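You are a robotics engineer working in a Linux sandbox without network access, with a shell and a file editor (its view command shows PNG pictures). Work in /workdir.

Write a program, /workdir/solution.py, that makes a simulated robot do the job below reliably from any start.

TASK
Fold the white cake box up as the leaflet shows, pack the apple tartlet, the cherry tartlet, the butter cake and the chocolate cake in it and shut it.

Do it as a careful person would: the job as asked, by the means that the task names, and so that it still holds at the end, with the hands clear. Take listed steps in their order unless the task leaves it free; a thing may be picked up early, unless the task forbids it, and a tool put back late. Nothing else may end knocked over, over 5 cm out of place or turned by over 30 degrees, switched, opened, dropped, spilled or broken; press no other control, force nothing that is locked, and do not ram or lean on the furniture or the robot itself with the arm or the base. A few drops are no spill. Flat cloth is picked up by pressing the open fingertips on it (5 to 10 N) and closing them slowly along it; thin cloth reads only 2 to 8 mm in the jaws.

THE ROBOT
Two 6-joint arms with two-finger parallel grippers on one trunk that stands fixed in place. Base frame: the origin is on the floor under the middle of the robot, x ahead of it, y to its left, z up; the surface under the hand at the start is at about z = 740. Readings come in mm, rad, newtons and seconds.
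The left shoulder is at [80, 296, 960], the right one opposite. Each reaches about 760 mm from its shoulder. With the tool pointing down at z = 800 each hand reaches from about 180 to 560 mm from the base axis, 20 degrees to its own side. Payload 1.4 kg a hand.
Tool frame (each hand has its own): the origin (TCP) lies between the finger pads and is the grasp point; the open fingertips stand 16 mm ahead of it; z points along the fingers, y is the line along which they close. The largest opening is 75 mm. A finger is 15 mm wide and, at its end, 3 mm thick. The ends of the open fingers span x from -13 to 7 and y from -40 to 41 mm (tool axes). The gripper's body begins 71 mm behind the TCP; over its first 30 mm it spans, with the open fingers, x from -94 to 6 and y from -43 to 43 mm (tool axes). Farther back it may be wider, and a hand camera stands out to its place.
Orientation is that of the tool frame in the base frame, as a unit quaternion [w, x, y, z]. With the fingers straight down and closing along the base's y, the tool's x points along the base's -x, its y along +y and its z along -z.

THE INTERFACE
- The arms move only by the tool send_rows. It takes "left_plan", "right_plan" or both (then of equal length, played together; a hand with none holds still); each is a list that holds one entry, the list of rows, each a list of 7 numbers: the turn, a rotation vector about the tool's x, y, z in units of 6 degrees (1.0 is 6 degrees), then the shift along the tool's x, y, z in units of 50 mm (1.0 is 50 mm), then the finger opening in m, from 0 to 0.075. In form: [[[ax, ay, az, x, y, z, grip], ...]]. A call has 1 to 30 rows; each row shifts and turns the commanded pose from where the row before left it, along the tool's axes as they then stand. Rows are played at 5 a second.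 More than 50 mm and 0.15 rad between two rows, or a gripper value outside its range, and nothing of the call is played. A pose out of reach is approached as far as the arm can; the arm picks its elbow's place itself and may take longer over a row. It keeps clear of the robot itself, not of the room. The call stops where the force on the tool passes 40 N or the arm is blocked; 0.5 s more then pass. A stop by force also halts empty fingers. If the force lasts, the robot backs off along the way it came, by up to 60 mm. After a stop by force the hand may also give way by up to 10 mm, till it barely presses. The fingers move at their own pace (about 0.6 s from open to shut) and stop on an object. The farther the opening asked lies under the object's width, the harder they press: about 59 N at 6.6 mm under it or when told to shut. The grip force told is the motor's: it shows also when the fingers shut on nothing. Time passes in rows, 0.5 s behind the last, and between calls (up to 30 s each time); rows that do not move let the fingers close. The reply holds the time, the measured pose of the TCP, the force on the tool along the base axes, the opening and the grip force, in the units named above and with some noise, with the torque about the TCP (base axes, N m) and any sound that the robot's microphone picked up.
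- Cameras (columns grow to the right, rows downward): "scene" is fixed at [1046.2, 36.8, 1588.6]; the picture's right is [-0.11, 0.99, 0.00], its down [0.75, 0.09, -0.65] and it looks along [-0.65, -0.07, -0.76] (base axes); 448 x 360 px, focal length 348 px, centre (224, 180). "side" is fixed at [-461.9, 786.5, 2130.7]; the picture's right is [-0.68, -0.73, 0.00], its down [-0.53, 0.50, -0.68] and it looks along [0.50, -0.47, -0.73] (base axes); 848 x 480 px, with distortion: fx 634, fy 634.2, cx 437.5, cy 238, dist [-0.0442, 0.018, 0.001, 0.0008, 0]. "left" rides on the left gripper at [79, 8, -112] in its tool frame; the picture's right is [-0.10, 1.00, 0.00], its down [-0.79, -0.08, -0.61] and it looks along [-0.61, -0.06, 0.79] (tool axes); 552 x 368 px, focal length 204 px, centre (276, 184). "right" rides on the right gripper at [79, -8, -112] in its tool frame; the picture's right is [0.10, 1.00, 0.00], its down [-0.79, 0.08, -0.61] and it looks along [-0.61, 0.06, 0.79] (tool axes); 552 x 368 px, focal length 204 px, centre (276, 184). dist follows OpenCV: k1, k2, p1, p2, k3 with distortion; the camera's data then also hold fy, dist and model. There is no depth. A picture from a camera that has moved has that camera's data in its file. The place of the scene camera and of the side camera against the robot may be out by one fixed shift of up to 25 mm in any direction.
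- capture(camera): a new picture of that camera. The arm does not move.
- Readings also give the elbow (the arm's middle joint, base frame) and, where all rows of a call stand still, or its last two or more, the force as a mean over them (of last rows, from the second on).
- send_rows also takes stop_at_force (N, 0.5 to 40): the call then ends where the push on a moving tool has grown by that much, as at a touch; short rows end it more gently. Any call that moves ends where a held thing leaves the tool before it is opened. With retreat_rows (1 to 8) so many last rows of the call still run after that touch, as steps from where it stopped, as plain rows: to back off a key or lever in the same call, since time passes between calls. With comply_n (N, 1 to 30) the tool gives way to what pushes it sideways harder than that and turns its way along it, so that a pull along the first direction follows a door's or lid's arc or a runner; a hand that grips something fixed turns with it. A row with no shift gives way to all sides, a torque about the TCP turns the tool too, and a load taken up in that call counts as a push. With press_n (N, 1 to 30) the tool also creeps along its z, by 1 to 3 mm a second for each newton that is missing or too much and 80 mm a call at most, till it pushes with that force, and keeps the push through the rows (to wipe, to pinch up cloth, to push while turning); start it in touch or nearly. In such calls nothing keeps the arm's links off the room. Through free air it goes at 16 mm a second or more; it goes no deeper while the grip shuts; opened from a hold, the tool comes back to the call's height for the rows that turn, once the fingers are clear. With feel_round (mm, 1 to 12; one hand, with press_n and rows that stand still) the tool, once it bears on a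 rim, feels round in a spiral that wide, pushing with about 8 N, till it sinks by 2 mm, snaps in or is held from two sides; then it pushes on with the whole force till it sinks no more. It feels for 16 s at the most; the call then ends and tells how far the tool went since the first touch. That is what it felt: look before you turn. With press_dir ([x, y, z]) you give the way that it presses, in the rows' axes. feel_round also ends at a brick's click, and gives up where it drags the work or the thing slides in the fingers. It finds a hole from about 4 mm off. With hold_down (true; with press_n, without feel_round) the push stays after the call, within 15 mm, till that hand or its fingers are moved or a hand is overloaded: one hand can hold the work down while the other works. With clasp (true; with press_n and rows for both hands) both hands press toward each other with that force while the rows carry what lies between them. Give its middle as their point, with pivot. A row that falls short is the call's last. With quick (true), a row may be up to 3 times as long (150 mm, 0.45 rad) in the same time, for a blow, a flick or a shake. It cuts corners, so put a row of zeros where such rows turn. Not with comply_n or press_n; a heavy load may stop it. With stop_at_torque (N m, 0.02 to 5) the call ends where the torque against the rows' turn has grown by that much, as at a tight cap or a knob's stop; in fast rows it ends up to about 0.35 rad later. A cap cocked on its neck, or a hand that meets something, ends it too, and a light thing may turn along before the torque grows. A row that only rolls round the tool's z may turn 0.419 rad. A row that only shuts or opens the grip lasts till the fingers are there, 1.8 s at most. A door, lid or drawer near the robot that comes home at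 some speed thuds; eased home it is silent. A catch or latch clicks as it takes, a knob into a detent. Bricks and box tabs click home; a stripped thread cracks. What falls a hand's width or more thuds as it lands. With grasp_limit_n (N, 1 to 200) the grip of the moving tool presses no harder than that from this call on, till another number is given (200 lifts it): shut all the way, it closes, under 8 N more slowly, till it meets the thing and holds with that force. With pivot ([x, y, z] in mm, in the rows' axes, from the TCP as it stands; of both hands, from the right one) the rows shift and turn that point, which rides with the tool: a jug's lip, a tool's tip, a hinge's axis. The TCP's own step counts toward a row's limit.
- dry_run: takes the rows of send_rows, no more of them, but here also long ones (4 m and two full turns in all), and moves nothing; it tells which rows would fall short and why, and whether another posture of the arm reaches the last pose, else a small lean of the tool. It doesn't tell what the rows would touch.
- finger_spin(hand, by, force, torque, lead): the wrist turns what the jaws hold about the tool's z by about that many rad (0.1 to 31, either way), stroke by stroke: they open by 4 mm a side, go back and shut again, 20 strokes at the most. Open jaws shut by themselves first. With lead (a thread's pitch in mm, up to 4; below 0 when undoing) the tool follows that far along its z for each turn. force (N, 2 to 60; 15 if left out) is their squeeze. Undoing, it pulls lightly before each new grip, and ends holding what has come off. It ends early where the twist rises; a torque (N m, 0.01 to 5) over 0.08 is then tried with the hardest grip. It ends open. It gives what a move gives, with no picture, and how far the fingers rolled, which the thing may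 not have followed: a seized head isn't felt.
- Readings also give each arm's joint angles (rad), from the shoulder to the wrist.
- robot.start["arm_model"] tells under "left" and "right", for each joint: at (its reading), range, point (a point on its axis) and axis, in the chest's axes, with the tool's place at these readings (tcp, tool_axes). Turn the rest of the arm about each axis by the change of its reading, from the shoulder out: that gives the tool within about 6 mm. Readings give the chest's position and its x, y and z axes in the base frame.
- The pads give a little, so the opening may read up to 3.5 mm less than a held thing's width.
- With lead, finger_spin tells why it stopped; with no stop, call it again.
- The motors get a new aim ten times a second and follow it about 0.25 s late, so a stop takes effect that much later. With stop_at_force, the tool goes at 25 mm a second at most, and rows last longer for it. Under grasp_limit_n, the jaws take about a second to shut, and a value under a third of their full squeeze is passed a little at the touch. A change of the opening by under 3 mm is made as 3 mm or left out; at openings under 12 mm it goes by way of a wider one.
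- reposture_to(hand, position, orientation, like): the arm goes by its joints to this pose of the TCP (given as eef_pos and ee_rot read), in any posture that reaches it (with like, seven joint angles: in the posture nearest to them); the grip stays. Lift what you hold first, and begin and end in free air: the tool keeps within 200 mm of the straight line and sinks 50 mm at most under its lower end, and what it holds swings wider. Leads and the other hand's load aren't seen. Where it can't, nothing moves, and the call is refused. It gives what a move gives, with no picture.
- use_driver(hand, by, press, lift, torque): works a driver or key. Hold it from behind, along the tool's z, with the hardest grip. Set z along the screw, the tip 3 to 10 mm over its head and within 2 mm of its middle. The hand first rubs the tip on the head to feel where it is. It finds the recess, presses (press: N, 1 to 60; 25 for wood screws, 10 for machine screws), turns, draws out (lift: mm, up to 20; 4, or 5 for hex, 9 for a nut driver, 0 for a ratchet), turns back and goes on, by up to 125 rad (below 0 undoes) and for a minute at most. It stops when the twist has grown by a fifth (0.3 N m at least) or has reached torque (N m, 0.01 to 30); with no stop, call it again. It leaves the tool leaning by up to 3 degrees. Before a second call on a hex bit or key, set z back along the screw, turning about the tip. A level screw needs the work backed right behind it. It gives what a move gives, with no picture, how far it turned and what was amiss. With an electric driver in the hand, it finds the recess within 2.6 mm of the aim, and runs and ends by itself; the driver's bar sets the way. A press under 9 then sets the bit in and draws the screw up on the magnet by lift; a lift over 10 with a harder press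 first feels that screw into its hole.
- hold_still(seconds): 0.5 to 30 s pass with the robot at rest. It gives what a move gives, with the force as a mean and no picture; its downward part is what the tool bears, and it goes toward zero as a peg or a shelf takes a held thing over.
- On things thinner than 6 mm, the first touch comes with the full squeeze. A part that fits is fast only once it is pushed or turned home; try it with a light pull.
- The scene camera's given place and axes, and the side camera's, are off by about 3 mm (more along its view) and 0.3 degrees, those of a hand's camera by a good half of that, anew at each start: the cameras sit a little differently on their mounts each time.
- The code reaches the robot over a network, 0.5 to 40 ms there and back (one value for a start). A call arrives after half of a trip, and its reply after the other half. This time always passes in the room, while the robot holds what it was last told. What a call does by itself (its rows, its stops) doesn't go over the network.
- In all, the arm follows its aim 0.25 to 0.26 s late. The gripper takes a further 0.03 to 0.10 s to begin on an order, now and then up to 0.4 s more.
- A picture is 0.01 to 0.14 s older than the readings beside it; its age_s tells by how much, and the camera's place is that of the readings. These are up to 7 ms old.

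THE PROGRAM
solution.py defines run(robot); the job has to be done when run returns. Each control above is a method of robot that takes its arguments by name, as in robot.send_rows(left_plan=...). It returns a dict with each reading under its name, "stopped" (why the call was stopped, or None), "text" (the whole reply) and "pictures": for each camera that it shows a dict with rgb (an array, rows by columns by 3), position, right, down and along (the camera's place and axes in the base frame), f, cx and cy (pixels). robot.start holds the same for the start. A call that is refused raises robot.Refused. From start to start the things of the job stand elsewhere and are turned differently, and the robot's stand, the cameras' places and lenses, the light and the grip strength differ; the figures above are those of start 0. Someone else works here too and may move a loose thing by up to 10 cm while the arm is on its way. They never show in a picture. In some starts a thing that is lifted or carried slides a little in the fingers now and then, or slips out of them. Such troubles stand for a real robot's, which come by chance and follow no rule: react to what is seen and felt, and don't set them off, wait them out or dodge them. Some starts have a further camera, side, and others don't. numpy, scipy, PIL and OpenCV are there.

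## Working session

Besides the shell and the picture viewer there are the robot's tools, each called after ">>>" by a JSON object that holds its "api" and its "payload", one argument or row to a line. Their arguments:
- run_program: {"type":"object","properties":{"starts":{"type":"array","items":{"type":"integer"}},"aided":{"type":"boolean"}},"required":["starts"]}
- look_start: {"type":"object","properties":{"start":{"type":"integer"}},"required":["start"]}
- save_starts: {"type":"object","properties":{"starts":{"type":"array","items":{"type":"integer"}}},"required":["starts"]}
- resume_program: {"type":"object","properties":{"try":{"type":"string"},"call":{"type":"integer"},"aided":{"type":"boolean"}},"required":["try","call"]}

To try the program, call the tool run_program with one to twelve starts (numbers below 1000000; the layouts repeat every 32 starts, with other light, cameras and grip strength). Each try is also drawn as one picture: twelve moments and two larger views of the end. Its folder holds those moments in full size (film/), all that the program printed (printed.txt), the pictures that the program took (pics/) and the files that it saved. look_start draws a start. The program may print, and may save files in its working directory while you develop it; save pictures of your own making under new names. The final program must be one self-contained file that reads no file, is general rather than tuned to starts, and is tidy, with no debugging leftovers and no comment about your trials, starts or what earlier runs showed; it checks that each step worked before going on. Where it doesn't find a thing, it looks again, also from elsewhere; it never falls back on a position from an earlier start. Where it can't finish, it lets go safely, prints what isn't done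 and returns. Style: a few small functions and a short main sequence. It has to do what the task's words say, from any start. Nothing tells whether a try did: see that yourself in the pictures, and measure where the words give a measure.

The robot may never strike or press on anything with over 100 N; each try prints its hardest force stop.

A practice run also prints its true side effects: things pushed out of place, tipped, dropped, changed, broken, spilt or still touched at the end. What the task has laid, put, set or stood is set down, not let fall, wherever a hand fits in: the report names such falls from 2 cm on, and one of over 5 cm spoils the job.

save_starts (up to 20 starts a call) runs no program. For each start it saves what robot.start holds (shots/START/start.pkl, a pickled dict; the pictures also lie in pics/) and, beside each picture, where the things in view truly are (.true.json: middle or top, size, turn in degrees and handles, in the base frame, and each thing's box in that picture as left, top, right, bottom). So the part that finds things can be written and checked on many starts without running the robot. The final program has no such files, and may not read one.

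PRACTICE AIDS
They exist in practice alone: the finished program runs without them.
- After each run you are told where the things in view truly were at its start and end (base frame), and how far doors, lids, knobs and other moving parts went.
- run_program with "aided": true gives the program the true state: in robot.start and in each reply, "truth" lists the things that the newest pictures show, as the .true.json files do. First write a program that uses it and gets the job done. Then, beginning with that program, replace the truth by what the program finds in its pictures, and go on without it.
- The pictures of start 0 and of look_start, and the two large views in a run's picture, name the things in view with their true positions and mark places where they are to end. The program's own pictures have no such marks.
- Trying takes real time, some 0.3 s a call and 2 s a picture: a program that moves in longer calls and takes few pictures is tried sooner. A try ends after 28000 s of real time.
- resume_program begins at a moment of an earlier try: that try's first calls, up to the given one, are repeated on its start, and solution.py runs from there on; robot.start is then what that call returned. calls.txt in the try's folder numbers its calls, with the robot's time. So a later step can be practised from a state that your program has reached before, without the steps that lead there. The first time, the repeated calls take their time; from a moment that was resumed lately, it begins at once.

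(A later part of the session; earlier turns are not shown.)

```bash
cd /workdir && cat src/d_vis.py src/e_rig.py
```

```text
def rim(outline, step=4.0):
    """Points along an outline, and its direction at each."""
    corners = np.c_[outline, np.zeros(len(outline))]
    sides = [(a, b, int(np.linalg.norm(b - a) / step)) for a, b in zip(corners, np.roll(corners, -1, 0))]
    return np.array([(a + (b - a) * (k + 0.5) / n, unit(b - a)) for a, b, n in sides for k in range(n)]).swapaxes(0, 1)


RIMS = {name: rim(panel[3]) for name, panel in PANELS.items()}
RIMS['floor'] = np.hstack([RIMS['floor'], *map(rim, SLOTS)])
CAKE_HEIGHT, CELL = 18.0, 4.0
GRID = np.stack(np.meshgrid(np.arange(0, 1100, CELL), np.arange(-760, 760, CELL), [TABLE]), -1)[:, :, 0]


def blueness(rgb):
    return np.log((rgb[..., 2] + 8) / (rgb[..., 0] + 8))


def sample(image, uv, border=cv2.BORDER_REPLICATE):
    return cv2.remap(image, *np.moveaxis(uv, -1, 0).astype(np.float32), cv2.INTER_LINEAR, borderMode=border)


def grown(mask, by):
    """The mask grown by so many pixels, or shrunk if that is below 0."""
    disc = cv2.getStructuringElement(cv2.MORPH_ELLIPSE, (2 * abs(by) + 1,) * 2)
    return (cv2.dilate if by > 0 else cv2.erode)(mask.astype(np.uint8), disc) > 0


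def draw(shape, panels):
    """A mask of polygons, each given as rings in pixels."""
    mask = np.zeros(shape, np.uint8)
    for rings in panels:
        cv2.fillPoly(mask, [np.int32(8 * np.clip(ring, -2e4, 2e4)) for ring in rings], 1, shift=3)
    return mask


def faces(box, state):
    """Both faces and the middle of every panel, as rings of corners."""
    return [[apply(T, np.c_[ring, np.full(len(ring), z)]) for ring in [PANELS[name][3]] + SLOTS * (name == 'floor')]
            for name, T in panel_poses(box, state).items() for z in (-SKIN, 0, SKIN)]


class View:
    """A picture with its camera's pose, sorted by colour into the blue table, the white card, and warm-coloured things."""

    def __init__(self, pic):
        self.pose = pose(pic['position'], square([pic['right'], pic['down'], pic['along']]).T)
        self.focus, self.centre = pic['f'], np.array([pic['cx'], pic['cy']]) - 0.5
        self.rgb = cv2.GaussianBlur(pic['rgb'].astype(np.float32), (0, 0), 0.7)
        self.shape, blue = self.rgb.shape[:2], blueness(self.rgb)
        table = np.median(np.r_[0.4, blue[(blue > 0.2) & (self.rgb[..., 2] > 70)]])
        white = np.median(np.r_[0, blue[(np.abs(blue) < 0.22) & (self.rgb.min(2) > 120)]])
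        self.table, self.warm = (blue > 0.55 * table + 0.45 * white) & (self.rgb[..., 2] > 60), (blue < table - 0.66) & (self.rgb[..., 0] > 70)
        card = (blue < 0.37 * table + 0.63 * white) & (blue > table - 0.75) & (self.rgb.min(2) > 75)
        self.evidence = 1.0 * grown(card, -2) - grown(self.table, -2)

    def pixels(self, points, camera=None):
        """Where points lie in the picture, for the camera's own pose or another."""
        d = apply(inv(self.pose if camera is None else camera), points)
        return self.focus * d[..., :2] / np.maximum(d[..., 2:], 5.0) + self.centre

    def at(self, layer, points=GRID):
        """A layer of the picture as seen at points in the room; 0 outside the picture."""
        return sample(layer.astype(np.float32), np.clip(self.pixels(points), -9, 9e3), cv2.BORDER_CONSTANT)

    def silhouette(self, box, state, camera=None):
        return draw(self.shape, [[self.pixels(ring, camera) for ring in rings] for rings in faces(box, state)])

    def belies(self, camera, state):
        """Whether the bare table runs on unbroken across the box's outline, for a camera at that pose in the box's frame."""
        poses, bare = panel_poses(inv(camera), state), 0
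        for name, P, out in self.outline(camera, state):
            across = self.pixels(apply(poses[name], P), np.eye(4))[:, None] + out[:, None] * np.arange(-7, 6)[:, None]
            even = np.ptp(np.log(sample(self.rgb, across) + 8), axis=1).max(1) < 0.2
            bare += np.sum(even & (sample(np.float32(self.table), across).min(1) > 0.5))
        return bare > 9

    def telling(self, box, state, loose, camera):
        """How well a picture from that pose would show the loose panels move."""
        shapes = ([self.silhouette(box, {**state, name: state.get(name, 0) + by}, camera) for by in (-4, 4)] for name in loose)
        return np.mean([np.sqrt(np.sum(a != b)) for a, b in shapes])

    def search(self, place, state, within):
        """The places within a distance of this one where the box's shape fits the picture best, the best first."""
        evidence, eye, found = self.at(self.evidence), self.pose[:3, 3], []
        cast = lambda P: (eye + (P - eye) * (eye[2] - TABLE) / np.maximum(eye[2] - P[:, 2:], 20))[:, :2]
        for yaw in range(-180, 180, 4):
            shape = draw((201, 201), [[(cast(ring) - place[:2]) / CELL + 100 for ring in rings] for rings in faces(on_table(*place[:2], yaw), state)[1::3]]) > 0
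            inner, outer = shape & ~grown(shape, -6), grown(shape, 4) & ~shape
            fit = cv2.filter2D(evidence, -1, sum(k * part / (1 + part.sum()) for k, part in ((1, shape), (1, inner), (-2, outer))), borderType=cv2.BORDER_CONSTANT)
            fit -= 9 * (np.linalg.norm(GRID[..., :2] - place[:2], axis=-1) > within)
            found.append((fit.max(), *GRID.reshape(-1, 3)[fit.argmax(), :2], yaw))
        peaks = [f for k, f in enumerate(found) if f[0] >= max(found[(k + d) % len(found)][0] for d in range(-5, 6))]
        yield from (np.array(f[1:]) for f in sorted(peaks, reverse=True)[:2])

    def cakes(self, around):
        """The warm-coloured cylinders of a cake's size whose tops are near a point and at its height: how sure they are, how much green they have, and their places."""
        steps = np.arange(-100, 101) * 1.5
        grid, near = around + np.stack(np.meshgrid(steps, steps, [0]), -1)[:, :, 0], steps[80:121] + 1j * steps[80:121, None]
        ring, disc = np.exp(2j * np.angle(near) - (np.abs(near) - 24.5) ** 2 / 4), np.abs(near) < 21
        over = lambda layer, kernel: cv2.filter2D(np.float32(layer), -1, kernel, borderType=cv2.BORDER_CONSTANT)

        def edged(depth, arc):
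            light = np.log(self.at(self.rgb, grid - depth * Z) + 12)
            slope = (cv2.Sobel(light, -1, 1, 0) + 1j * cv2.Sobel(light, -1, 0, 1)) ** 2
            edge = slope.sum(2) / (np.abs(slope).sum(2) + 0.3)
            return sum(over(part(edge), part(arc) / np.abs(arc).sum()) for part in (np.real, np.imag))

        foot = ring * (np.real(near * complex(*(self.pose[:2, 3] - around[:2])).conjugate()) >= 0)
        fit, rgb = 0.68 * edged(0, ring) + 0.32 * edged(CAKE_HEIGHT, foot), self.at(self.rgb, grid)
        warm, green = (over(layer, disc / disc.sum()) for layer in (rgb[..., 0] > 1.2 * rgb[..., 2], rgb[..., 1]))
        peaks = (fit > 0.36) & (warm > 0.6) & (fit == cv2.dilate(fit, np.ones((25, 25))))
        return list(zip(fit[peaks], green[peaks], grid[peaks]))

    def outline(self, camera, state):
        """The points of the panels' rims that lie on the box's silhouette: panel, places in it, outward directions in the picture."""
        mask, found = 255 * self.silhouette(np.eye(4), state, camera), []
        for (name, T), face in itertools.product(panel_poses(np.eye(4), state).items(), (SKIN * Z, -SKIN * Z)):
            (P, along), C = RIMS[name], inv(T) @ camera
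            uv, ahead, inward, behind = (self.pixels(P + face + d, C) for d in (0, along, np.cross(Z, along), -2 * face))
            out = (ahead - uv)[:, ::-1] * (1, -1) / (np.linalg.norm(ahead - uv, axis=1)[:, None] + 1e-9)
            out *= np.sign(np.sum(out * (uv - inward), 1))[:, None]
            ok = (apply(inv(C), P)[:, 2] > 30) & np.all((uv > 4) & (uv + 5 < self.shape[::-1]), 1) & (np.sum(out * (uv - behind), 1) >= 0)
            ok &= sample(mask, (uv + 2.2 * out)[None])[0] < 60
            if ok.any():
                found.append((name, P[ok] + face, out[ok]))
        return found

    def edges(self, uv, out, reach):
        """How far out from each point the best step from card to table lies, and whether there is one."""
        steps = np.arange(-reach - 3, reach + 3.01, 0.5)
        rgb = sample(self.rgb, uv[:, None] + out[:, None] * steps[:, None])
        inner, outer, slope = rgb[:, :-12], rgb[:, 12:], rgb[:, 5:-7, 0] - rgb[:, 7:-5, 0]
        ok = (blueness(outer) - blueness(inner) > 0.15) & (inner[..., 0] > np.maximum(1.15 * outer[..., 0], 60))
        ok &= (outer[..., 2] > 0.25 * inner[..., 2]) & (inner[..., 2] > 0.75 * inner[..., 0])
        score = ok * slope * (1 - 0.5 * (steps[6:-6] / reach) ** 2)
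        i, k = np.arange(len(uv)), np.clip(score.argmax(1), 1, score.shape[1] - 2)
        a, b, c = (slope[i, k + d] for d in (-1, 0, 1))
        return steps[6 + k] + np.clip(0.25 * (a - c) / np.minimum(a - 2 * b + c, -1e-3), -0.5, 0.5), score[i, k] > 6

    def fit(self, camera, cover, state, free, reaches):
        """Lay the model's outline on the picture's. Given are the camera's pose in the box's frame with its covariance, and
        the spreads of the angles to be measured. Returns the camera's nudge, its covariance, the new state and spreads, or None."""
        prior = np.diag(np.r_[np.zeros(6), 1 / np.square(list(free.values()))])
        prior[:6, :6] = np.linalg.inv(cover)
        guess = lambda x: (nudge(camera, x), {**state, **{name: state.get(name, 0) + by for name, by in zip(free, x[6:])}})

        def where(x):
            C, angles = guess(x)
            poses = panel_poses(inv(C), angles)
            return self.pixels(np.vstack([apply(poses[name], P) for name, P, _ in points]), np.eye(4))

        x = np.zeros(len(prior))
        for reach in reaches:
            points = self.outline(*guess(x))
            if not points:
                return None
            out, uv, dx = np.vstack([p[2] for p in points]), where(x), 0 * x
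            off, seen = self.edges(uv, out, reach)
            J = np.stack([np.sum((where(x + 0.05 * e) - uv) * out, 1) / 0.05 for e in np.eye(len(x))], 1)
            for k in range(8):
                weight = 0.5 * seen / (1 + ((off - J @ dx) / max(0.6, reach / (2 + k))) ** 2)
                H = (J.T * weight) @ J + prior
                dx = np.linalg.solve(H, (J.T * weight) @ off - prior @ x)
            x = x + dx
        good = np.sum(seen & (np.abs(off - J @ dx) < 1.2))
        self.stats = good, seen.sum(), len(seen)
        if good >= max(30, 0.7 * seen.sum(), 0.15 * len(seen)):
            cover = np.linalg.inv(H)
            return x[:6], cover[:6, :6], guess(x)[1], dict(zip(free, np.sqrt(np.diag(cover)[6:]).clip(1.2)))


def likeliest(views, box, state, loose):
    """The state with the loose panels at the angles that explain the pictures best, and how well. Panels that hang together are varied together."""
    worth = lambda s: sum(view.evidence[view.silhouette(box, s) > 0].sum() - 3 * sum(abs(s.get(n, 0) - state.get(n, 0)) for n in loose) for view in views)
    # An ear that hangs on a loose side does not fold itself.
    best, spans = state, {name: (-40 * ('ear' in name), 11 if 'ear' in name and name != loose[0] and state.get(name, 0) < 20 else 111) for name in loose}
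    for names, step in [(pair, 10) for pair in zip(loose, loose[1:])] + [([name], 3) for name in loose]:
        best = max([best] + [{**best, **dict(zip(names, angles))} for angles in itertools.product(*(range(*spans[name], step) for name in names))], key=worth)
    return best, worth(best)
NO_PUSH = np.zeros(3)
TOP = block(np.eye(4), (100, -2000, 600), (2000, 2000, TABLE))
AMPLE = 20.0
LIGHT, FULL = 3, 200  # Limits of the grip.
NEAR, FAR = (12, 8, 5, 3, 3), (24, 16, 10, 6, 4, 3)


class Rig:
    """Both arms, what is known of the box and of the things round it, and moves that keep clear of them."""

    def __init__(self, robot):
        self.robot = robot
        self.arms = [Arm(robot.start, name) for name in SIGN]
        self.place, self.angles, self.doubt = np.array([420.0, 0, 0]), {}, {}
        self.eyes = {arm: self.view(arm, robot.start) for arm in self.arms}
        self.table, self.tall, self.low = None, [], []
        self.cover = np.diag(np.r_[99, 99, 30, Arm.SPREAD, Arm.SPREAD] ** 2)
        self.holder, self.clicks, self.tries, self.lost = None, 0, 0, True
        self.random = np.random.default_rng(0)

    @property
    def box(self):
        return on_table(*self.place)

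    def other(self, arm):
        return self.arms[arm is self.arms[0]]

    def inland(self, point):
        """How far a point is in from the table's edge."""
        return cv2.pointPolygonTest(self.table, point[:2], True)

    def scene(self, without=(), box=None, **angles):
        """The box's panels as blocks, with some creases at other angles."""
        blocks = panel_blocks(self.box if box is None else box, {**self.angles, **angles})
        return blocks, blocks[[name not in without for name in BRICK_NAMES]]

    def margin(self, arm, q, width, scene, others=NO_LOAD, T=None):
        """How freely the arm stands at q, in mm; below 0 it cannot stand there."""
        fingers, hand, links, hull = arm.balls(q, width, T)
        things = [*STAND, *self.tall, *self.low]
        own = np.linalg.norm(hand[..., None, :3] - links[..., None, 4:, :3], axis=-1) - hand[..., 3:] - links[..., None, 4:, 3]
        return np.min([2.5 * arm.slack(q), room(hull[..., len(JAWS):, :], [TOP, *things, *scene[0]]) - 5, room(fingers, things) - 3,
                       4 * room(fingers, scene[1]), 4 * ((fingers[..., 2] - fingers[..., 3]).min(-1) - TABLE + 7),
                       own.min((-1, -2)) + 10, room(hull, STAND) - 10, apart(hull, others) - 15], 0)

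    def body(self, arm, q=None):
        """The balls of an arm, both where it stands and where it is sent, or else at q."""
        return arm.balls(np.array([arm.aim, arm.beyond] if q is None else q), 0)[3].reshape(-1, 4)

    def swept(self, option):
        """The balls of an option's arm at all its stations: where they are, and where they are sent to make their push."""
        arm, _, stations = option[:3]
        qs = arm.joints(np.array([station[0] for station in stations]))
        sent = [q + arm.give(q, station[3]) if station[3:] else q for q, station in zip(qs, stations)]
        return self.body(arm, np.array([qs, sent])).reshape(2, -1, 4)

    def ranked(self, options, others=NO_LOAD, least=0):
        """Those options (arm, cost, [(pose, opening, scene, perhaps a push)], details) that have the least margin asked, with their scores, the best first.
        After failed tries the scores are partly drawn by lot, so that another way gets its turn."""
        options, groups = list(options), collections.defaultdict(list)
        margins = np.full(len(options), AMPLE)
        for k, (arm, _, stations, *_) in enumerate(options):
            for T, width, scene, *push in stations[-1:] + stations[:-1]:
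                groups[arm, width, id(scene)].append((k, T, push[0] if push else NO_PUSH, scene))
        for (arm, width, _), group in groups.items():
            if alive := [member[:3] for member in group if margins[member[0]] >= least]:
                ks, T, pushes = map(np.array, zip(*alive))
                q = arm.joints(T)
                margin = 2.5 * arm.slack(q)
                if (within := margin >= least).any():
                    margin[within] = self.margin(arm, q[within], width, group[0][3], others, T[within])
                if (within := (margin >= least) & pushes.any(1)).any():
                    sent = arm.balls(q[within] + arm.give(q[within], pushes[within]), 0)[3]
                    margin[within] = np.minimum(margin[within], 3 * (room(sent, STAND) - 14))
                np.minimum.at(margins, ks, margin)
        return sorted(((margin - option[1] - 4 * self.tries * self.random.random(), option) for margin, option in zip(margins, options) if margin >= least), key=lambda pair: -pair[0])

    def hear(self, reply):
        self.clicks += str(reply.get('heard')).count('click')
        for arm in self.arms:
            arm.hear(reply)

    def wait(self, seconds):
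        self.hear(self.robot.hold_still(seconds=seconds))

    def play(self, plans, **options):
        """Run each arm in plans through its steps (joint angles, opening, push); tell whether all were played."""
        while all(plans.values()):
            sent, rows = {arm: [(arm.sent, arm.aim)] for arm in plans}, {arm: [] for arm in plans}
            for arm, steps in plans.items():
                for step in steps[:30]:
                    rows[arm].append(arm.row(*step))
                    sent[arm].append((arm.sent, arm.aim))
            self.reply = self.robot.send_rows(**{arm.name + '_plan': [rows[arm]] for arm in plans}, **options)
            self.hear(self.reply)
            short = re.search(r'row (\d+).*short by ([\d.]+) mm', ' '.join(str(self.reply[key]) for key in self.reply if 'out of reach' in key))
            done = 30
            if self.reply['stopped']:
                log('STOP', self.reply['stopped'])
                for arm in plans:
                    arm.rebase()
                slid = re.search(r'row (\d+).*left the tool', self.reply['stopped'])
                if slid and len(arm.load):
                    arm.load = NO_LOAD
                    return False
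                if not slid:
                    return False
                done = int(slid[1]) - 1
            elif short:
                log('SHORT', short[0])
                for arm in plans:
                    (before, arm.aim), (after, _) = sent[arm][int(short[1]) - 1:][:2]
                    step = gap(before, after)
                    arm.sent = nudge(before, step * max(0, 1 - float(short[2]) / (np.linalg.norm(step[:3]) + 0.1)))
                return False
            plans = {arm: steps[done:] for arm, steps in plans.items()}
        return True

    def together(self, moves, **options):
        """Move each arm in moves through its (poses, openings, pushes)."""
        plans = {arm: list(zip(arm.joints(np.array(poses)), np.broadcast_to(arm.grip if grip is None else grip, len(poses)), np.broadcast_to(push, (len(poses), 3))))
                 for arm, (poses, grip, push) in moves.items()}
        if not self.play(plans, **options):
            raise Trouble('an arm was stopped')

    def move(self, arm, poses, grip=None, push=NO_PUSH, **options):
        self.together({arm: (poses, grip, push)}, **options)

    def go(self, arm, T, grip=None, push=NO_PUSH, step=15.0, **options):
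        self.move(arm, line(arm.true(arm.aim), T, step), grip, push, **options)

    def route(self, arm, goal, width):
        """Joint angles along a free way to the goal: straight if possible, else by way of higher places."""
        scene, others, ends = self.scene(), self.body(self.other(arm)), np.array([arm.aim, goal])
        places, leeway = arm.true(ends)[:, :3, 3], np.minimum(self.margin(arm, ends, width, scene, others), 15) - 2

        def leg(a, b):
            n = int(max(np.abs(b - a).max() / 0.12, np.abs(b - a)[:5].sum() / 0.16, np.abs(b - a)[:3].sum() / 0.075)) + 1
            return np.r_[np.linspace(a, b, n + 1)[1:], [b]]

        def via(q, reach):
            T = pose(self.random.normal([-0.2 * reach, 0, reach], reach / 3)) @ arm.true(q)
            return arm.joints(nudge(T, np.r_[0, 0, 0, self.random.normal(0, reach / 8, 3)]))

        for attempt in range(300):
            a, b = (via(q, self.random.uniform(40, 90 + attempt % 150 * 3)) for q in ends)
            stops = np.array([arm.aim, *([], [b], [a], [a, b])[min(attempt, 3)], goal])
            if arm.slack(stops[1:-1]).min(initial=9) > 3:
                qs = np.vstack([leg(*pair) for pair in zip(stops, stops[1:])])
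                wanted = np.minimum((leeway + 0.2 * cdist(arm.true(qs)[:, :3, 3], places)).min(1), 2.5 * arm.slack(qs) - 0.1)
                if np.all(self.margin(arm, qs, width, scene, others) >= np.minimum(wanted, 35 if attempt < 150 else 10)):
                    return qs
        raise Trouble(f'no free way for the {arm.name} arm')

    def travel(self, arm, T, grip=None):
        grip = arm.grip if grip is None else grip
        if not self.play({arm: [(q, grip, NO_PUSH) for q in self.route(arm, arm.joints(T), max(grip, len(arm.load) and arm.width))]}, grasp_limit_n=LIGHT if len(arm.load) else FULL):
            raise Trouble(f'the {arm.name} arm was stopped on its way')
        if arm.settle():
            log('RESYNC', arm.name, np.degrees(arm.q - arm.aim))
            self.play({arm: [(arm.aim, grip, NO_PUSH)] * 2})

    def park(self, arm):
        """Take an arm out of the way: once the table is charted, as far to its side as there is room."""
        homes = np.array([tool_at([270, -y * SIGN[arm.name], TABLE + 190], DOWN) for y in (300, 350, 400)[:1 if self.table is None else 3]])
        home = homes[np.argmax(np.minimum(self.margin(arm, arm.joints(homes), 75, self.scene()), AMPLE) + np.arange(len(homes)))]
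        if np.abs(arm.joints(home) - arm.aim).max() > 0.05:
            self.travel(arm, home)

    def make_room(self, arm):
        """Park an arm; if the other is in its way, that one first."""
        try:
            self.park(arm)
        except Trouble:
            self.park(self.other(arm))
            self.park(arm)

    def clear(self):
        for arm in self.arms:
            self.make_room(arm)

    def view(self, arm, reply):
        """A view from a hand's camera, placed where that truly is."""
        view = View(reply['pictures'][arm.name]); self.last = view
        view.arm, view.mount, view.pic = arm, inv(arm.read) @ view.pose, reply['pictures'][arm.name]
        arm.errors[25:] = 0
        view.pose = nudge(arm.true() @ view.mount, arm.errors[19:25])
        return view

    def snap(self, arm):
        reply = self.robot.capture(camera=arm.name)
        self.truth = reply.get('truth')
        return self.view(arm, reply)

    def expect(self, angles, doubt):
        """Take creases to stand at these angles, give or take so many degrees."""
        self.angles = {**self.angles, **angles}
        self.doubt.update(dict.fromkeys(angles, doubt))

    def match(self, view, place, drift, reaches):
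        """Fit the box to a view, and learn from that where the box, its panels and the arm are. Tells whether it fitted."""
        arm, n, cover = view.arm, len(Arm.SPREAD), self.cover.copy()
        own = np.arange(n) + 3 + n * self.arms.index(arm)
        cover[own[25:]] = cover[:, own[25:]] = 0
        cover[own[25:], own[25:]] = Arm.SPREAD[25:] ** 2
        cover[:3, :3] += np.diag(np.square([drift[0], drift[0], drift[1]]))
        camera = lambda x: inv(on_table(*x[:3])) @ nudge(arm.true(x=x[own]) @ view.mount, x[own[19:25]])
        x = np.r_[place, self.arms[0].errors, self.arms[1].errors]
        C, J = camera(x), np.zeros((6, len(x)))
        for i in (0, 1, 2, *own):
            J[:, i] = gap(C, camera(x + 0.01 * (np.arange(len(x)) == i))) / 0.01
        S = J @ cover @ J.T
        fit = view.fit(C, S, self.angles, self.doubt, reaches)
        record(self, view, C, S, self.doubt, fit)
        if not fit or view.belies(nudge(C, fit[0]), fit[2]):
            return False
        shift, spread, self.angles, self.doubt = fit
        K = cover @ J.T @ np.linalg.inv(S)
        x += K @ shift
        x += K @ gap(camera(x), nudge(C, shift))
        self.cover = cover - K @ (S - spread) @ K.T
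        self.place, self.arms[0].errors, self.arms[1].errors = x[:3], x[3:3 + n], x[3 + n:]
        view.pose = self.box @ camera(x)
        return True

    def look(self, arm, drift=(0.5, 0.2)):
        """Check the box from where the hand is. It may have moved by about so many mm and degrees."""
        view = self.snap(arm)
        if not self.match(view, self.place, drift, NEAR) and view.belies(inv(self.box) @ view.pose, self.angles) and self.tries < 4:
            raise Trouble('the box is not as expected')

    def search(self, arm, loose, earlier, expected=None):
        """Find the box wherever it is in the hand's picture, and, with the earlier views, how its loose panels stand.
        A new place has to explain the pictures better than the known one."""
        view, angles, known, least = self.snap(arm), self.angles, self.table is not None, -np.inf
        self.doubt.update({name: min(8, 3 * self.doubt[name]) if earlier else 8 for name in loose})
        for place in itertools.chain([self.place] * known, view.search(self.place, angles, 170 if known else 400)):
            self.angles, worth = likeliest([*earlier, view], on_table(*place), expected or angles, loose)
            least, drift = (worth, (5, 2)) if place is self.place else (least, (60, 15))
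            if worth >= least and self.match(view, place, drift, FAR):
                return view
        self.angles = angles
```

```bash
cd /workdir && cat src/f_find.py src/g_plan.py
```

```text
def viewing(rig, arm, target, distance, yaw):
    """Ways to look at a point from that far, with the hand turned by about yaw from the way to its base."""
    sight, scene = turn(Y, -14) @ Z, rig.scene()
    for lean, more, extra in itertools.product(range(0, 51, 10), (0, -20, 20), (0, 50, 100)):
        R = arm.leaning(target, lean, yaw + more)
        yield arm, lean / 5 + abs(more) / 10 + extra / 20, [(tool_at(target, R, HAND[0, :3] + (distance + extra) * sight), 75, scene)]


def face(rig, arm, target, distance, yaw=0):
    """Turn a hand's camera on a point of the table, if there is a way."""
    best = rig.ranked(viewing(rig, arm, np.r_[target[:2], TABLE], distance, yaw), rig.body(rig.other(arm)))
    if best:
        rig.travel(arm, best[0][1][2][0][0], 75)
    return bool(best)


def sight(rig, arm, loose, earlier):
    """A view of the whole box. If the box is not found, the hand looks from other places."""
    for shift, yaw in (((0, 0), 0), ((0, 0), 40), ((0, 160), -20), ((0, -160), 20), ((120, 0), -40)):
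        view = face(rig, arm, rig.place[:2] + shift, 320, yaw) and rig.search(arm, loose, earlier)
        if view:
            return view
    raise Trouble('the box is not to be seen')


def inspect(rig, *loose):
    """Measure panels from where they stand out best against the table, till the first of them is known well. A surprise takes a second view."""
    middle, options, views = apply(rig.box, [0, np.mean([np.mean(PANELS[name][3], 0)[1] for name in loose]) / 2, 0]), [], []
    for arm, x, y in itertools.product(rig.arms, (-90, 0, 90), (-90, 0, 90)):
        eye = rig.eyes[arm]
        for _, (_, _, ((T, *_),)) in rig.ranked(viewing(rig, arm, middle + (x, y, 0), 220, 0), least=5)[:1]:
            options.append((eye.telling(rig.box, rig.angles, loose, T @ eye.mount), arm, T))
    expected, sure = rig.angles, False
    for _ in range(3):
        _, arm, T = max(options, key=lambda option: option[0])
        log('  inspect', arm.name, max(o[0] for o in options))
        rig.make_room(rig.other(arm))
        rig.travel(arm, T, 75)
        if view := rig.search(arm, loose, views, expected):
            views, sure = [*views, view], sure or rig.doubt[loose[0]] < 2.5
        if sure and (views[1:] or abs(rig.angles[loose[0]] - expected[loose[0]]) < 13):
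            break
        options = [option for option in options if np.linalg.norm((option[2] - T)[:, 3]) > 110] or options
    if not sure:
        raise Trouble(f'the {loose[0]} is not to be seen')


def chart(rig, views):
    """Map the table and what stands on it: that is wherever no view shows the table, but for the box. What is hidden now stays on the map."""
    cells = lambda points: (points[:, :2] - GRID[0, 0, :2]) / CELL
    free = sum(view.at(grown(grown(view.table, -1), 1)) for view in views) > 0.5
    free |= grown(draw(free.shape, [[cells(rings[0])] for rings in faces(rig.box, rig.angles)]), 2)
    outlines = lambda mask: [np.float32(CELL * ring[:, 0] + GRID[0, 0, :2]) for ring in cv2.findContours(np.uint8(mask), cv2.RETR_EXTERNAL, cv2.CHAIN_APPROX_SIMPLE)[0]]
    first = rig.table is None
    if first:
        rig.table = cv2.convexHull(max(outlines(grown(free, -4)), key=cv2.contourArea))[:, 0]
    taken = draw(free.shape, [[cells(rig.table)]]) & ~free
    warm = sum(view.at(view.warm) for view in views) > 0.5
    before, rig.low = rig.low, []
    for ring in outlines(grown(grown(taken, -4), 4)):
        centre, size, yaw = cv2.minAreaRect(ring)
        if np.prod(size) < 5e4 and rig.inland(centre) > 30 and warm[draw(free.shape, [[cells(ring)]]) > 0].mean() > 0.2:
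            rig.low.append(block(on_table(*centre, yaw), np.r_[size, 0] / -2 - (3, 3, 0), np.r_[size, 56] / 2 + (3, 3, 0)))
        elif first and np.prod(size) > 2e4:
            corners = cv2.approxPolyDP(ring, 12, True)[:, 0]
            walls = [block(on_table(*a, np.degrees(np.arctan2(*(b - a)[::-1]))), (0, -5, 0), (np.linalg.norm(b - a), 5, 300)) for a, b in zip(corners, np.roll(corners, -1, 0))]
            rig.tall += [wall for wall in walls if room(np.array([[350, y, TABLE, 0] for y in (-150, 0, 150)]), wall) < 450]
    hidden = np.c_[GRID[grown(taken, -2)], np.zeros(grown(taken, -2).sum())][:, None] + [0, 0, 14, 0]
    rig.low += [low for low in before if np.sum((room(hidden, low) < 0) & (room(hidden, rig.low) > 0)) * CELL ** 2 > 1.5 * low[0, 4] * low[1, 4]]


def survey(rig, loose=()):
    """Find the box and chart the table. The first time, more views also teach how the arms differ from their readings."""
    rig.clear()
    views, loose = [], () if rig.table is None else loose
    for arm in rig.arms:
        views.append(sight(rig, arm, loose, views))
        beside = (470, -320 * SIGN[arm.name])
        for target, distance, yaw in [(rig.place, 220, 55), (rig.place, 220, -55)] * (rig.table is None) + [(beside, 340, 0)]:
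            if face(rig, arm, target, distance, yaw):
                views.append(rig.snap(arm))
                rig.match(views[-1], rig.place, (0.5, 0.2), FAR if rig.table is None else NEAR)
        rig.park(arm)
        views.append(rig.snap(arm))
    chart(rig, views)
    rig.lost = False
    note_views(rig, views)


def spot_cakes(rig):
    """Look into the box and at the low things, if need be from more sides. Returns the cakes' tops: those on the left first, and there the lighter."""
    found, places = [], [np.r_[rig.place[:2], TABLE + 21]] + [np.r_[-b[:, 3] @ b[:, :2], TABLE + 26] for b in rig.low]
    elsewhere = [np.array([x, y, TABLE + 26]) for y in (330, -330) for x in (350, 550)]
    for yaw, more in ((0, []), (60, elsewhere), (-60, [])):
        for place in places + more:
            arm = rig.arms[int(place[1] > 0)]
            rig.make_room(rig.other(arm))
            if face(rig, arm, place, 250, yaw):
                found += rig.snap(arm).cakes(place); note_cake(rig, rig.last, place)
        cakes = []
        for sure, green, top in sorted(found, key=lambda cake: -cake[0]):
            if sure > 0.43 and all(np.linalg.norm(top - other) > 42 for *_, other in cakes):
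                cakes.append((top[1] < rig.place[1], -green, top))
        log('cakes seen', *[(round(float(f[0]), 2), f[2][:2].round()) for f in found])
        if len(cakes) >= 4:
            return [top for *_, top in sorted(cakes[:4], key=lambda cake: cake[:2])]
        places += [top for *_, top in cakes if cdist([top], places).min() > 70]
    raise Trouble('not all four cakes are to be seen')




STRADDLE = 34.0
KEEPS = 0.59  # The part of its greatest bend that a crease keeps.
DOUBLE = 'front', 'top', 'inner', 'right front ear', 'left front ear'


def facing(normal, along, lean, flip):
    """A tool orientation that closes along normal and points along the other direction, leaned round normal."""
    y = flip * unit(normal)
    z = turn(unit(normal), lean) @ unit(along - y * (y @ along))
    return np.c_[np.cross(y, z), y, z]


def first(ranking):
    return ranking[0][1] if ranking else None


def steer(rig, arm, rows, **options):
    """Play rows of a pose and a push, both in the box's frame, and perhaps an opening."""
    poses, pushes, *widths = zip(*rows)
    rig.move(arm, [rig.box @ T for T in poses], *widths, push=np.array(pushes) @ rig.box[:3, :3].T, **options)


def pressing(rig, spots, force, option):
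    """Ways for the other hand's shut fingers to hold the box down on the table at one of the spots, well away from what the option raises."""
    arm, blocks = rig.other(option[0]), np.unique(np.vstack([station[2][0] for station in option[2][::2]]), axis=0)
    wide, now = blocks.copy(), rig.scene()
    wide[np.abs(wide[:, 2, 2]) < 0.97, :, 4] += 7
    scene, places = (blocks, wide), apply(rig.box, np.c_[spots, np.full(len(spots), 3)])
    turns = [(lean, arm.leaning(places.mean(0), lean, yaw, way)) for lean, step in ((0, 45), (20, 45), (35, 45), (44, 15))
             for way in (0, -35, 35, -75, 75)[:1 + lean] for yaw in range(-90, 91, step)]
    leans, poses = map(np.array, zip(*((lean, tool_at(place + 5 * abs(R[2, 0]) * Z, R)) for place in places for lean, R in turns)))
    for lean, T, able in zip(leans, poses, np.minimum(force, arm.strength(arm.joints(poses), -Z))):
        if able > 0.75 * force and rig.inland(apply(T, TIP)) > 8:
            yield arm, np.interp(lean, (0, 35, 44), (0, 1.75, 6)) + force - able, [(pose(45 * Z) @ T, 0, now), (pose(6 * Z) @ T, 0, scene, -able * Z)], inv(rig.box) @ T, able


def best_pair(rig, options, holds, least, misfit=lambda option, hold: 0):
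    """The best option for one hand that leaves room for one of the holds of the other, and that hold."""
    best, top, known, swept = None, -np.inf, {}, {}
    for score, option in rig.ranked(options, least=least)[:16]:
        arm, own = option[0], rig.swept(option)
        if arm not in known:
            known[arm] = rig.ranked((hold for hold in holds(option) if hold[0] is not arm), least=least)
        for other, hold in known[arm]:
            bound, cost = min(score, other - option[1]) - misfit(option, hold), option[1] + hold[1] + misfit(option, hold)
            if bound > top + 1:
                if id(hold) not in swept:
                    swept[id(hold)] = rig.swept(hold)
                balls, sent = swept[id(hold)]
                margin = apart(balls, own[0]) - 15
                if margin >= least and min(bound, margin - cost) > top and apart(sent, own[1]) > 18:
                    best, top = (option, hold), min(bound, margin - cost)
    return best


def let_go(rig):
    """Lift the hand that holds the box down, as far as the other arm leaves room."""
    arm, rig.holder = rig.holder, None
    if arm:
        rig.go(arm, arm.true(arm.aim))
        with contextlib.suppress(Trouble):
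            rig.go(arm, pose(45 * Z) @ arm.true(arm.aim))


def held_down(rig, what, ways, spots, force, wishes, states=(), crease=NO_PUSH):
    """Pick one of the ways to do a step, and let the other hand hold the box down at one of the spots.
    A push square to a crease would turn the box unless the hold is in line with it."""
    holds = functools.partial(pressing, rig, spots, force)
    misfit = lambda *pair: abs(np.subtract(*(apply(way[2][-1][0], TIP) for way in pair)) @ rig.box[:3, :3] @ crease) / 6
    option, (holder, _, _, G, force) = arrange(rig, what, lambda least: best_pair(rig, ways(), holds, least, misfit), wishes, states)
    rig.make_room(option[0])
    rig.travel(holder, pose(45 * Z) @ rig.box @ G, 0)
    rig.look(holder)
    rig.holder = holder
    steer(rig, holder, [(pose(up * Z) @ G, NO_PUSH) for up in (35, 25, 16, 9, 4, 1, 0)] + [(G, -part * force * Z) for part in (0.1, 0.25, 0.45, 0.6, 0.7)])
    # The rest of the push is welcome, but the robot may not allow it.
    if not rig.play({holder: [(holder.aim, 0, -part * force * Z) for part in (0.85, 1)]}) and rig.reply['stopped']:
        raise Trouble('the hold gave way')
    return option


def pinching(rig, panel, spots, leans, states, now=None, width=STRADDLE):
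    """Ways to pinch a panel and follow it through the states. Shutting the fingers twists it to the first of them."""
    now, words = now or rig.angles, panel.split()
    ahead, parts = abs(states[0].get(panel, 0) - now.get(panel, 0)), DOUBLE if panel == 'front' else [panel]
    mirror = [SIGN.get(words[0], 1), -1 if 'front' in words else 1, 1]
    picks = [states[k] for k in np.unique(np.linspace(0, len(states) - 1, 6).astype(int))]
    frames = [(panel_poses(rig.box, state)[panel], rig.scene(parts, **state)) for state in picks]
    now, scene = panel_poses(rig.box, now)[panel], rig.scene(parts, **now)
    square_on, width = np.cross(PANELS[panel][2], Z), width + 0.5 * ahead
    for spot, lean, flip in itertools.product(spots, leans, (1, -1)):
        spot = np.r_[spot, 0][:3] * mirror
        G = tool_at(spot, facing(Z, square_on, lean, flip))
        T = tool_at(apply(now, spot), (frames[0][0] @ G)[:3, :3])
        stations = [(backed(T, by), width, scene) for by in (45, 0)] + [(P @ G, 3, scene) for P, scene in frames]
        for arm in rig.arms:
            yield arm, ahead / 8, stations, panel, G, states


def pinch(rig, grasp, look=True):
    """Come up to a panel, look where it is, and shut the fingers on it."""
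    arm, _, stations, panel, G, states = grasp
    rig.travel(arm, *stations[0][:2])
    if look:
        rig.look(arm)
    spot = apply(panel_poses(rig.box, rig.angles)[panel] @ G, TIP)
    twisted = {**rig.angles, panel: max(rig.angles.get(panel, 0), states[0].get(panel, 0))}
    end = panel_poses(rig.box, twisted)[panel] @ G
    T = tool_at(spot, end[:3, :3])
    shut = line(T, end, 6)
    rig.move(arm, line(arm.true(arm.aim), backed(T, 35)) + line(backed(T, 35), T, 8))
    rig.move(arm, shut + shut[-1:] * 3, np.r_[np.linspace(arm.grip, 14, len(shut)), 0, 0, 0]); peek(rig, 'pinched', arm)
    if arm.width < 1:
        raise Trouble(f'missed the {panel}')
    rig.angles, arm.bite = twisted, inv(panel_poses(rig.box, twisted)[panel]) @ arm.true()


def follow(rig, grasp, *stops, push=NO_PUSH, helper=None):
    """Take the pinched panel through the stops. A push given as a number is square to the lid."""
    states = sweep(rig.angles, *stops)
    frames = [panel_poses(rig.box, state) for state in states]
    push = np.array([push * F['lid'][:3, 2] for F in frames]) if np.isscalar(push) else push
    rig.together({way[0]: ([F[way[3]] @ way[4] for F in frames], None, force) for way, force in ((grasp, push), (helper, -0.5 * push - 2 * Z)) if way})
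    rig.angles = states[-1]


def carried(rig, grasp):
    """Update the box's place and pitch from where the hand that pinches it has got to."""
    arm, _, _, panel, _, _ = grasp
    poses = panel_poses(rig.box, rig.angles)
    floor = arm.true() @ inv(arm.bite) @ inv(poses[panel]) @ poses['floor']
    yaw = np.degrees(np.arctan2(floor[1, 0], floor[0, 0]))
    rig.place = np.r_[(apply(floor, -74 * Y) + turn(Z, yaw) @ (74 * Y))[:2], rig.place[2] + wrap(yaw - rig.place[2])]
    pitched = {'pitch': np.degrees(np.arcsin(floor[2, 1]))} if rig.angles.get('pitch') else {}
    rig.angles = {name: a for name, a in rig.angles.items() if name not in MOVES} | pitched


def release(rig, arm, width=STRADDLE):
    T = arm.true(arm.aim)
    rig.move(arm, [T] * 2 + line(T, backed(T, 45)), width)


PLACES = np.array(list(itertools.product(range(280, 561, 20), range(-200, 201, 25), range(-180, 180, 10))), float)


def stretched(places):
    """Places (x, y, yaw) as points that lie as far apart as the box has to move between them."""
    x, y, yaw = np.transpose(places)
    return np.c_[x, y, 130 * np.cos(np.radians(yaw)), 130 * np.sin(np.radians(yaw))]


def contour(state):
    """Points along the rims of all panels, as balls in the box's frame."""
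    points = np.vstack([apply(T, RIMS[name][0][::3]) for name, T in panel_poses(np.eye(4), state).items()])
    return np.c_[points, np.zeros(len(points))]


def free(rig, places, least):
    """At which places the blank lies well on the table and clear of the things round it. Near its own place it may be as close to them as now."""
    balls, things, places = contour(rig.angles), [*STAND, *rig.tall, *rig.low], np.r_[[rig.place], places]
    gaps = np.array([min(room(moved(on_table(*place), balls), things), rig.inland(place) - 45) for place in places])
    return (gaps > np.minimum(least, gaps[0] - 2 + 0.1 * cdist(stretched(places), stretched(places[:1]))[:, 0]))[1:]


def handles(rig):
    return [side for side in SIDES if rig.angles.get(side, 0) > 60]


def way_to(rig, wishes, good):
    """A chain of free places back to the box's own from one that is good, if there is one near those wished for or their mirror images."""
    places = PLACES if handles(rig) else np.unique(PLACES * (1, 1, 0), axis=0) + (0, 0, rig.place[2])
    places = np.r_[[rig.place], places[free(rig, places, 12)]]
    points, wishes = stretched(places), stretched(wishes + [(x, -y, -180 - yaw) for x, y, yaw in wishes])
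    far, before = dijkstra(KDTree(points).sparse_distance_matrix(KDTree(points), 42), indices=0, return_predecessors=True)
    order = np.argsort(0.15 * far + cdist(points, wishes, 'seuclidean', V=(1, 3, 1, 1)).min(1))
    try:
        for k in [k for k in order if 0 < far[k] < np.inf][:400]:
            rig.place = places[k]
            if good():
                return places[list(itertools.takewhile(bool, itertools.accumulate(before, lambda k, _: before[k], initial=k)))]
    finally:
        rig.place = places[0]
    return []


def shifted(rig, place):
    dx, dy = (inv(rig.box) @ on_table(*place))[:2, 3]
    return {'dx': dx, 'dy': dy, 'spin': wrap(place[2] - rig.place[2])}


def dragging(rig, states):
    """Ways to take a side along through the states and to let it go."""
    for side in handles(rig):
        for arm, cost, stations, *rest in pinching(rig, side, [(116, y) for y in (-35, 0, 35)], range(-40, 41, 10), states):
            yield arm, cost, stations + [(backed(stations[-1][0], 35), *stations[-1][1:])], *rest


def drag(rig, grasp, goal):
    pinch(rig, grasp)
    follow(rig, grasp, shifted(rig, goal))
    carried(rig, grasp)
    release(rig, grasp[0])
    rig.look(grasp[0], (4, 2)); peek(rig, 'moved', grasp[0])


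def sliding(rig, states):
    """Ways for the open fingertips to lie on the middle of the flat blank while it goes through the states."""
    ends, scene = [apply(panel_poses(rig.box, state)['floor'], [0, 40, SKIN]) for state in (states[0], states[-1])], rig.scene(PANELS)
    for arm, lean, yaw in itertools.product(rig.arms, (0, 10, 20, 30, 40), (0, -30, 30)):
        R = arm.leaning(ends[0], lean, yaw, yaw)
        yield arm, lean / 10, [(tool_at(end + (up + 5 * abs(R[2, 0])) * Z, R), 70, scene) for end in ends for up in (45, 0)]


def slide(rig, option, goal):
    arm, _, ((above, *_), (start, *_), (away, *_), (end, *_)) = option
    rig.travel(arm, above, 70)
    rig.look(arm)
    rig.go(arm, start, step=7)
    rig.move(arm, [start] * 4, push=np.outer((3, 6, 10, 14), -Z))
    rig.go(arm, end, push=5 * unit((end - start)[:3, 3]) - 14 * Z, step=5); peek(rig, 'slid', arm)
    rig.go(arm, end)
    rig.go(arm, away)
    rig.place = goal
    sight(rig, arm, (), [])


def shift(rig, chain):
    """Move the box straight to the first place of the chain that it can be brought to. Returns the places before that."""
    ways, move = (dragging, drag) if handles(rig) else (sliding, slide)
    for n, goal in enumerate(chain):
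        states = sweep(rig.angles, shifted(rig, goal))
        between = np.linspace(rig.place, np.r_[goal[:2], rig.place[2] + states[-1]['spin']], len(states))
        if (n + 1 == len(chain) or free(rig, between, 6).all()) and (way := first(rig.ranked(ways(rig, states)))):
            log('plan move', rig.place.round(), goal)
            rig.make_room(rig.other(way[0]))
            move(rig, way, goal)
            return chain[:n]
    raise Trouble('no way to move the box')


def arrange(rig, what, plan, wishes, states=()):
    """The plan for a step, after moving the box if there is none where it is now, or no room for the states that it goes through.
    A plan is asked for with the least margin that it must have."""
    swept = np.vstack([NO_LOAD] + [contour({**rig.angles, **state}) for state in states[::3]])
    roomy = lambda least: room(moved(rig.box, swept[swept[:, 2] > 20]), [*STAND, *rig.tall]) > 10 + 2 * least
    for now, there in ((0, 2), (-2, 4), (-3, 0), (-4, -2), (-6, -2)):
        if found := roomy(now) and plan(now):
            log('plan', what, *[(o[0].name, round(o[1], 1)) for o in ([found] if isinstance(found[0], Arm) else found) if len(o) > 3])
            return found
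        chain = way_to(rig, wishes, lambda: roomy(there) and plan(there))
        while len(chain):
            chain = shift(rig, chain)
    raise Trouble(f'no way to {what}')
```

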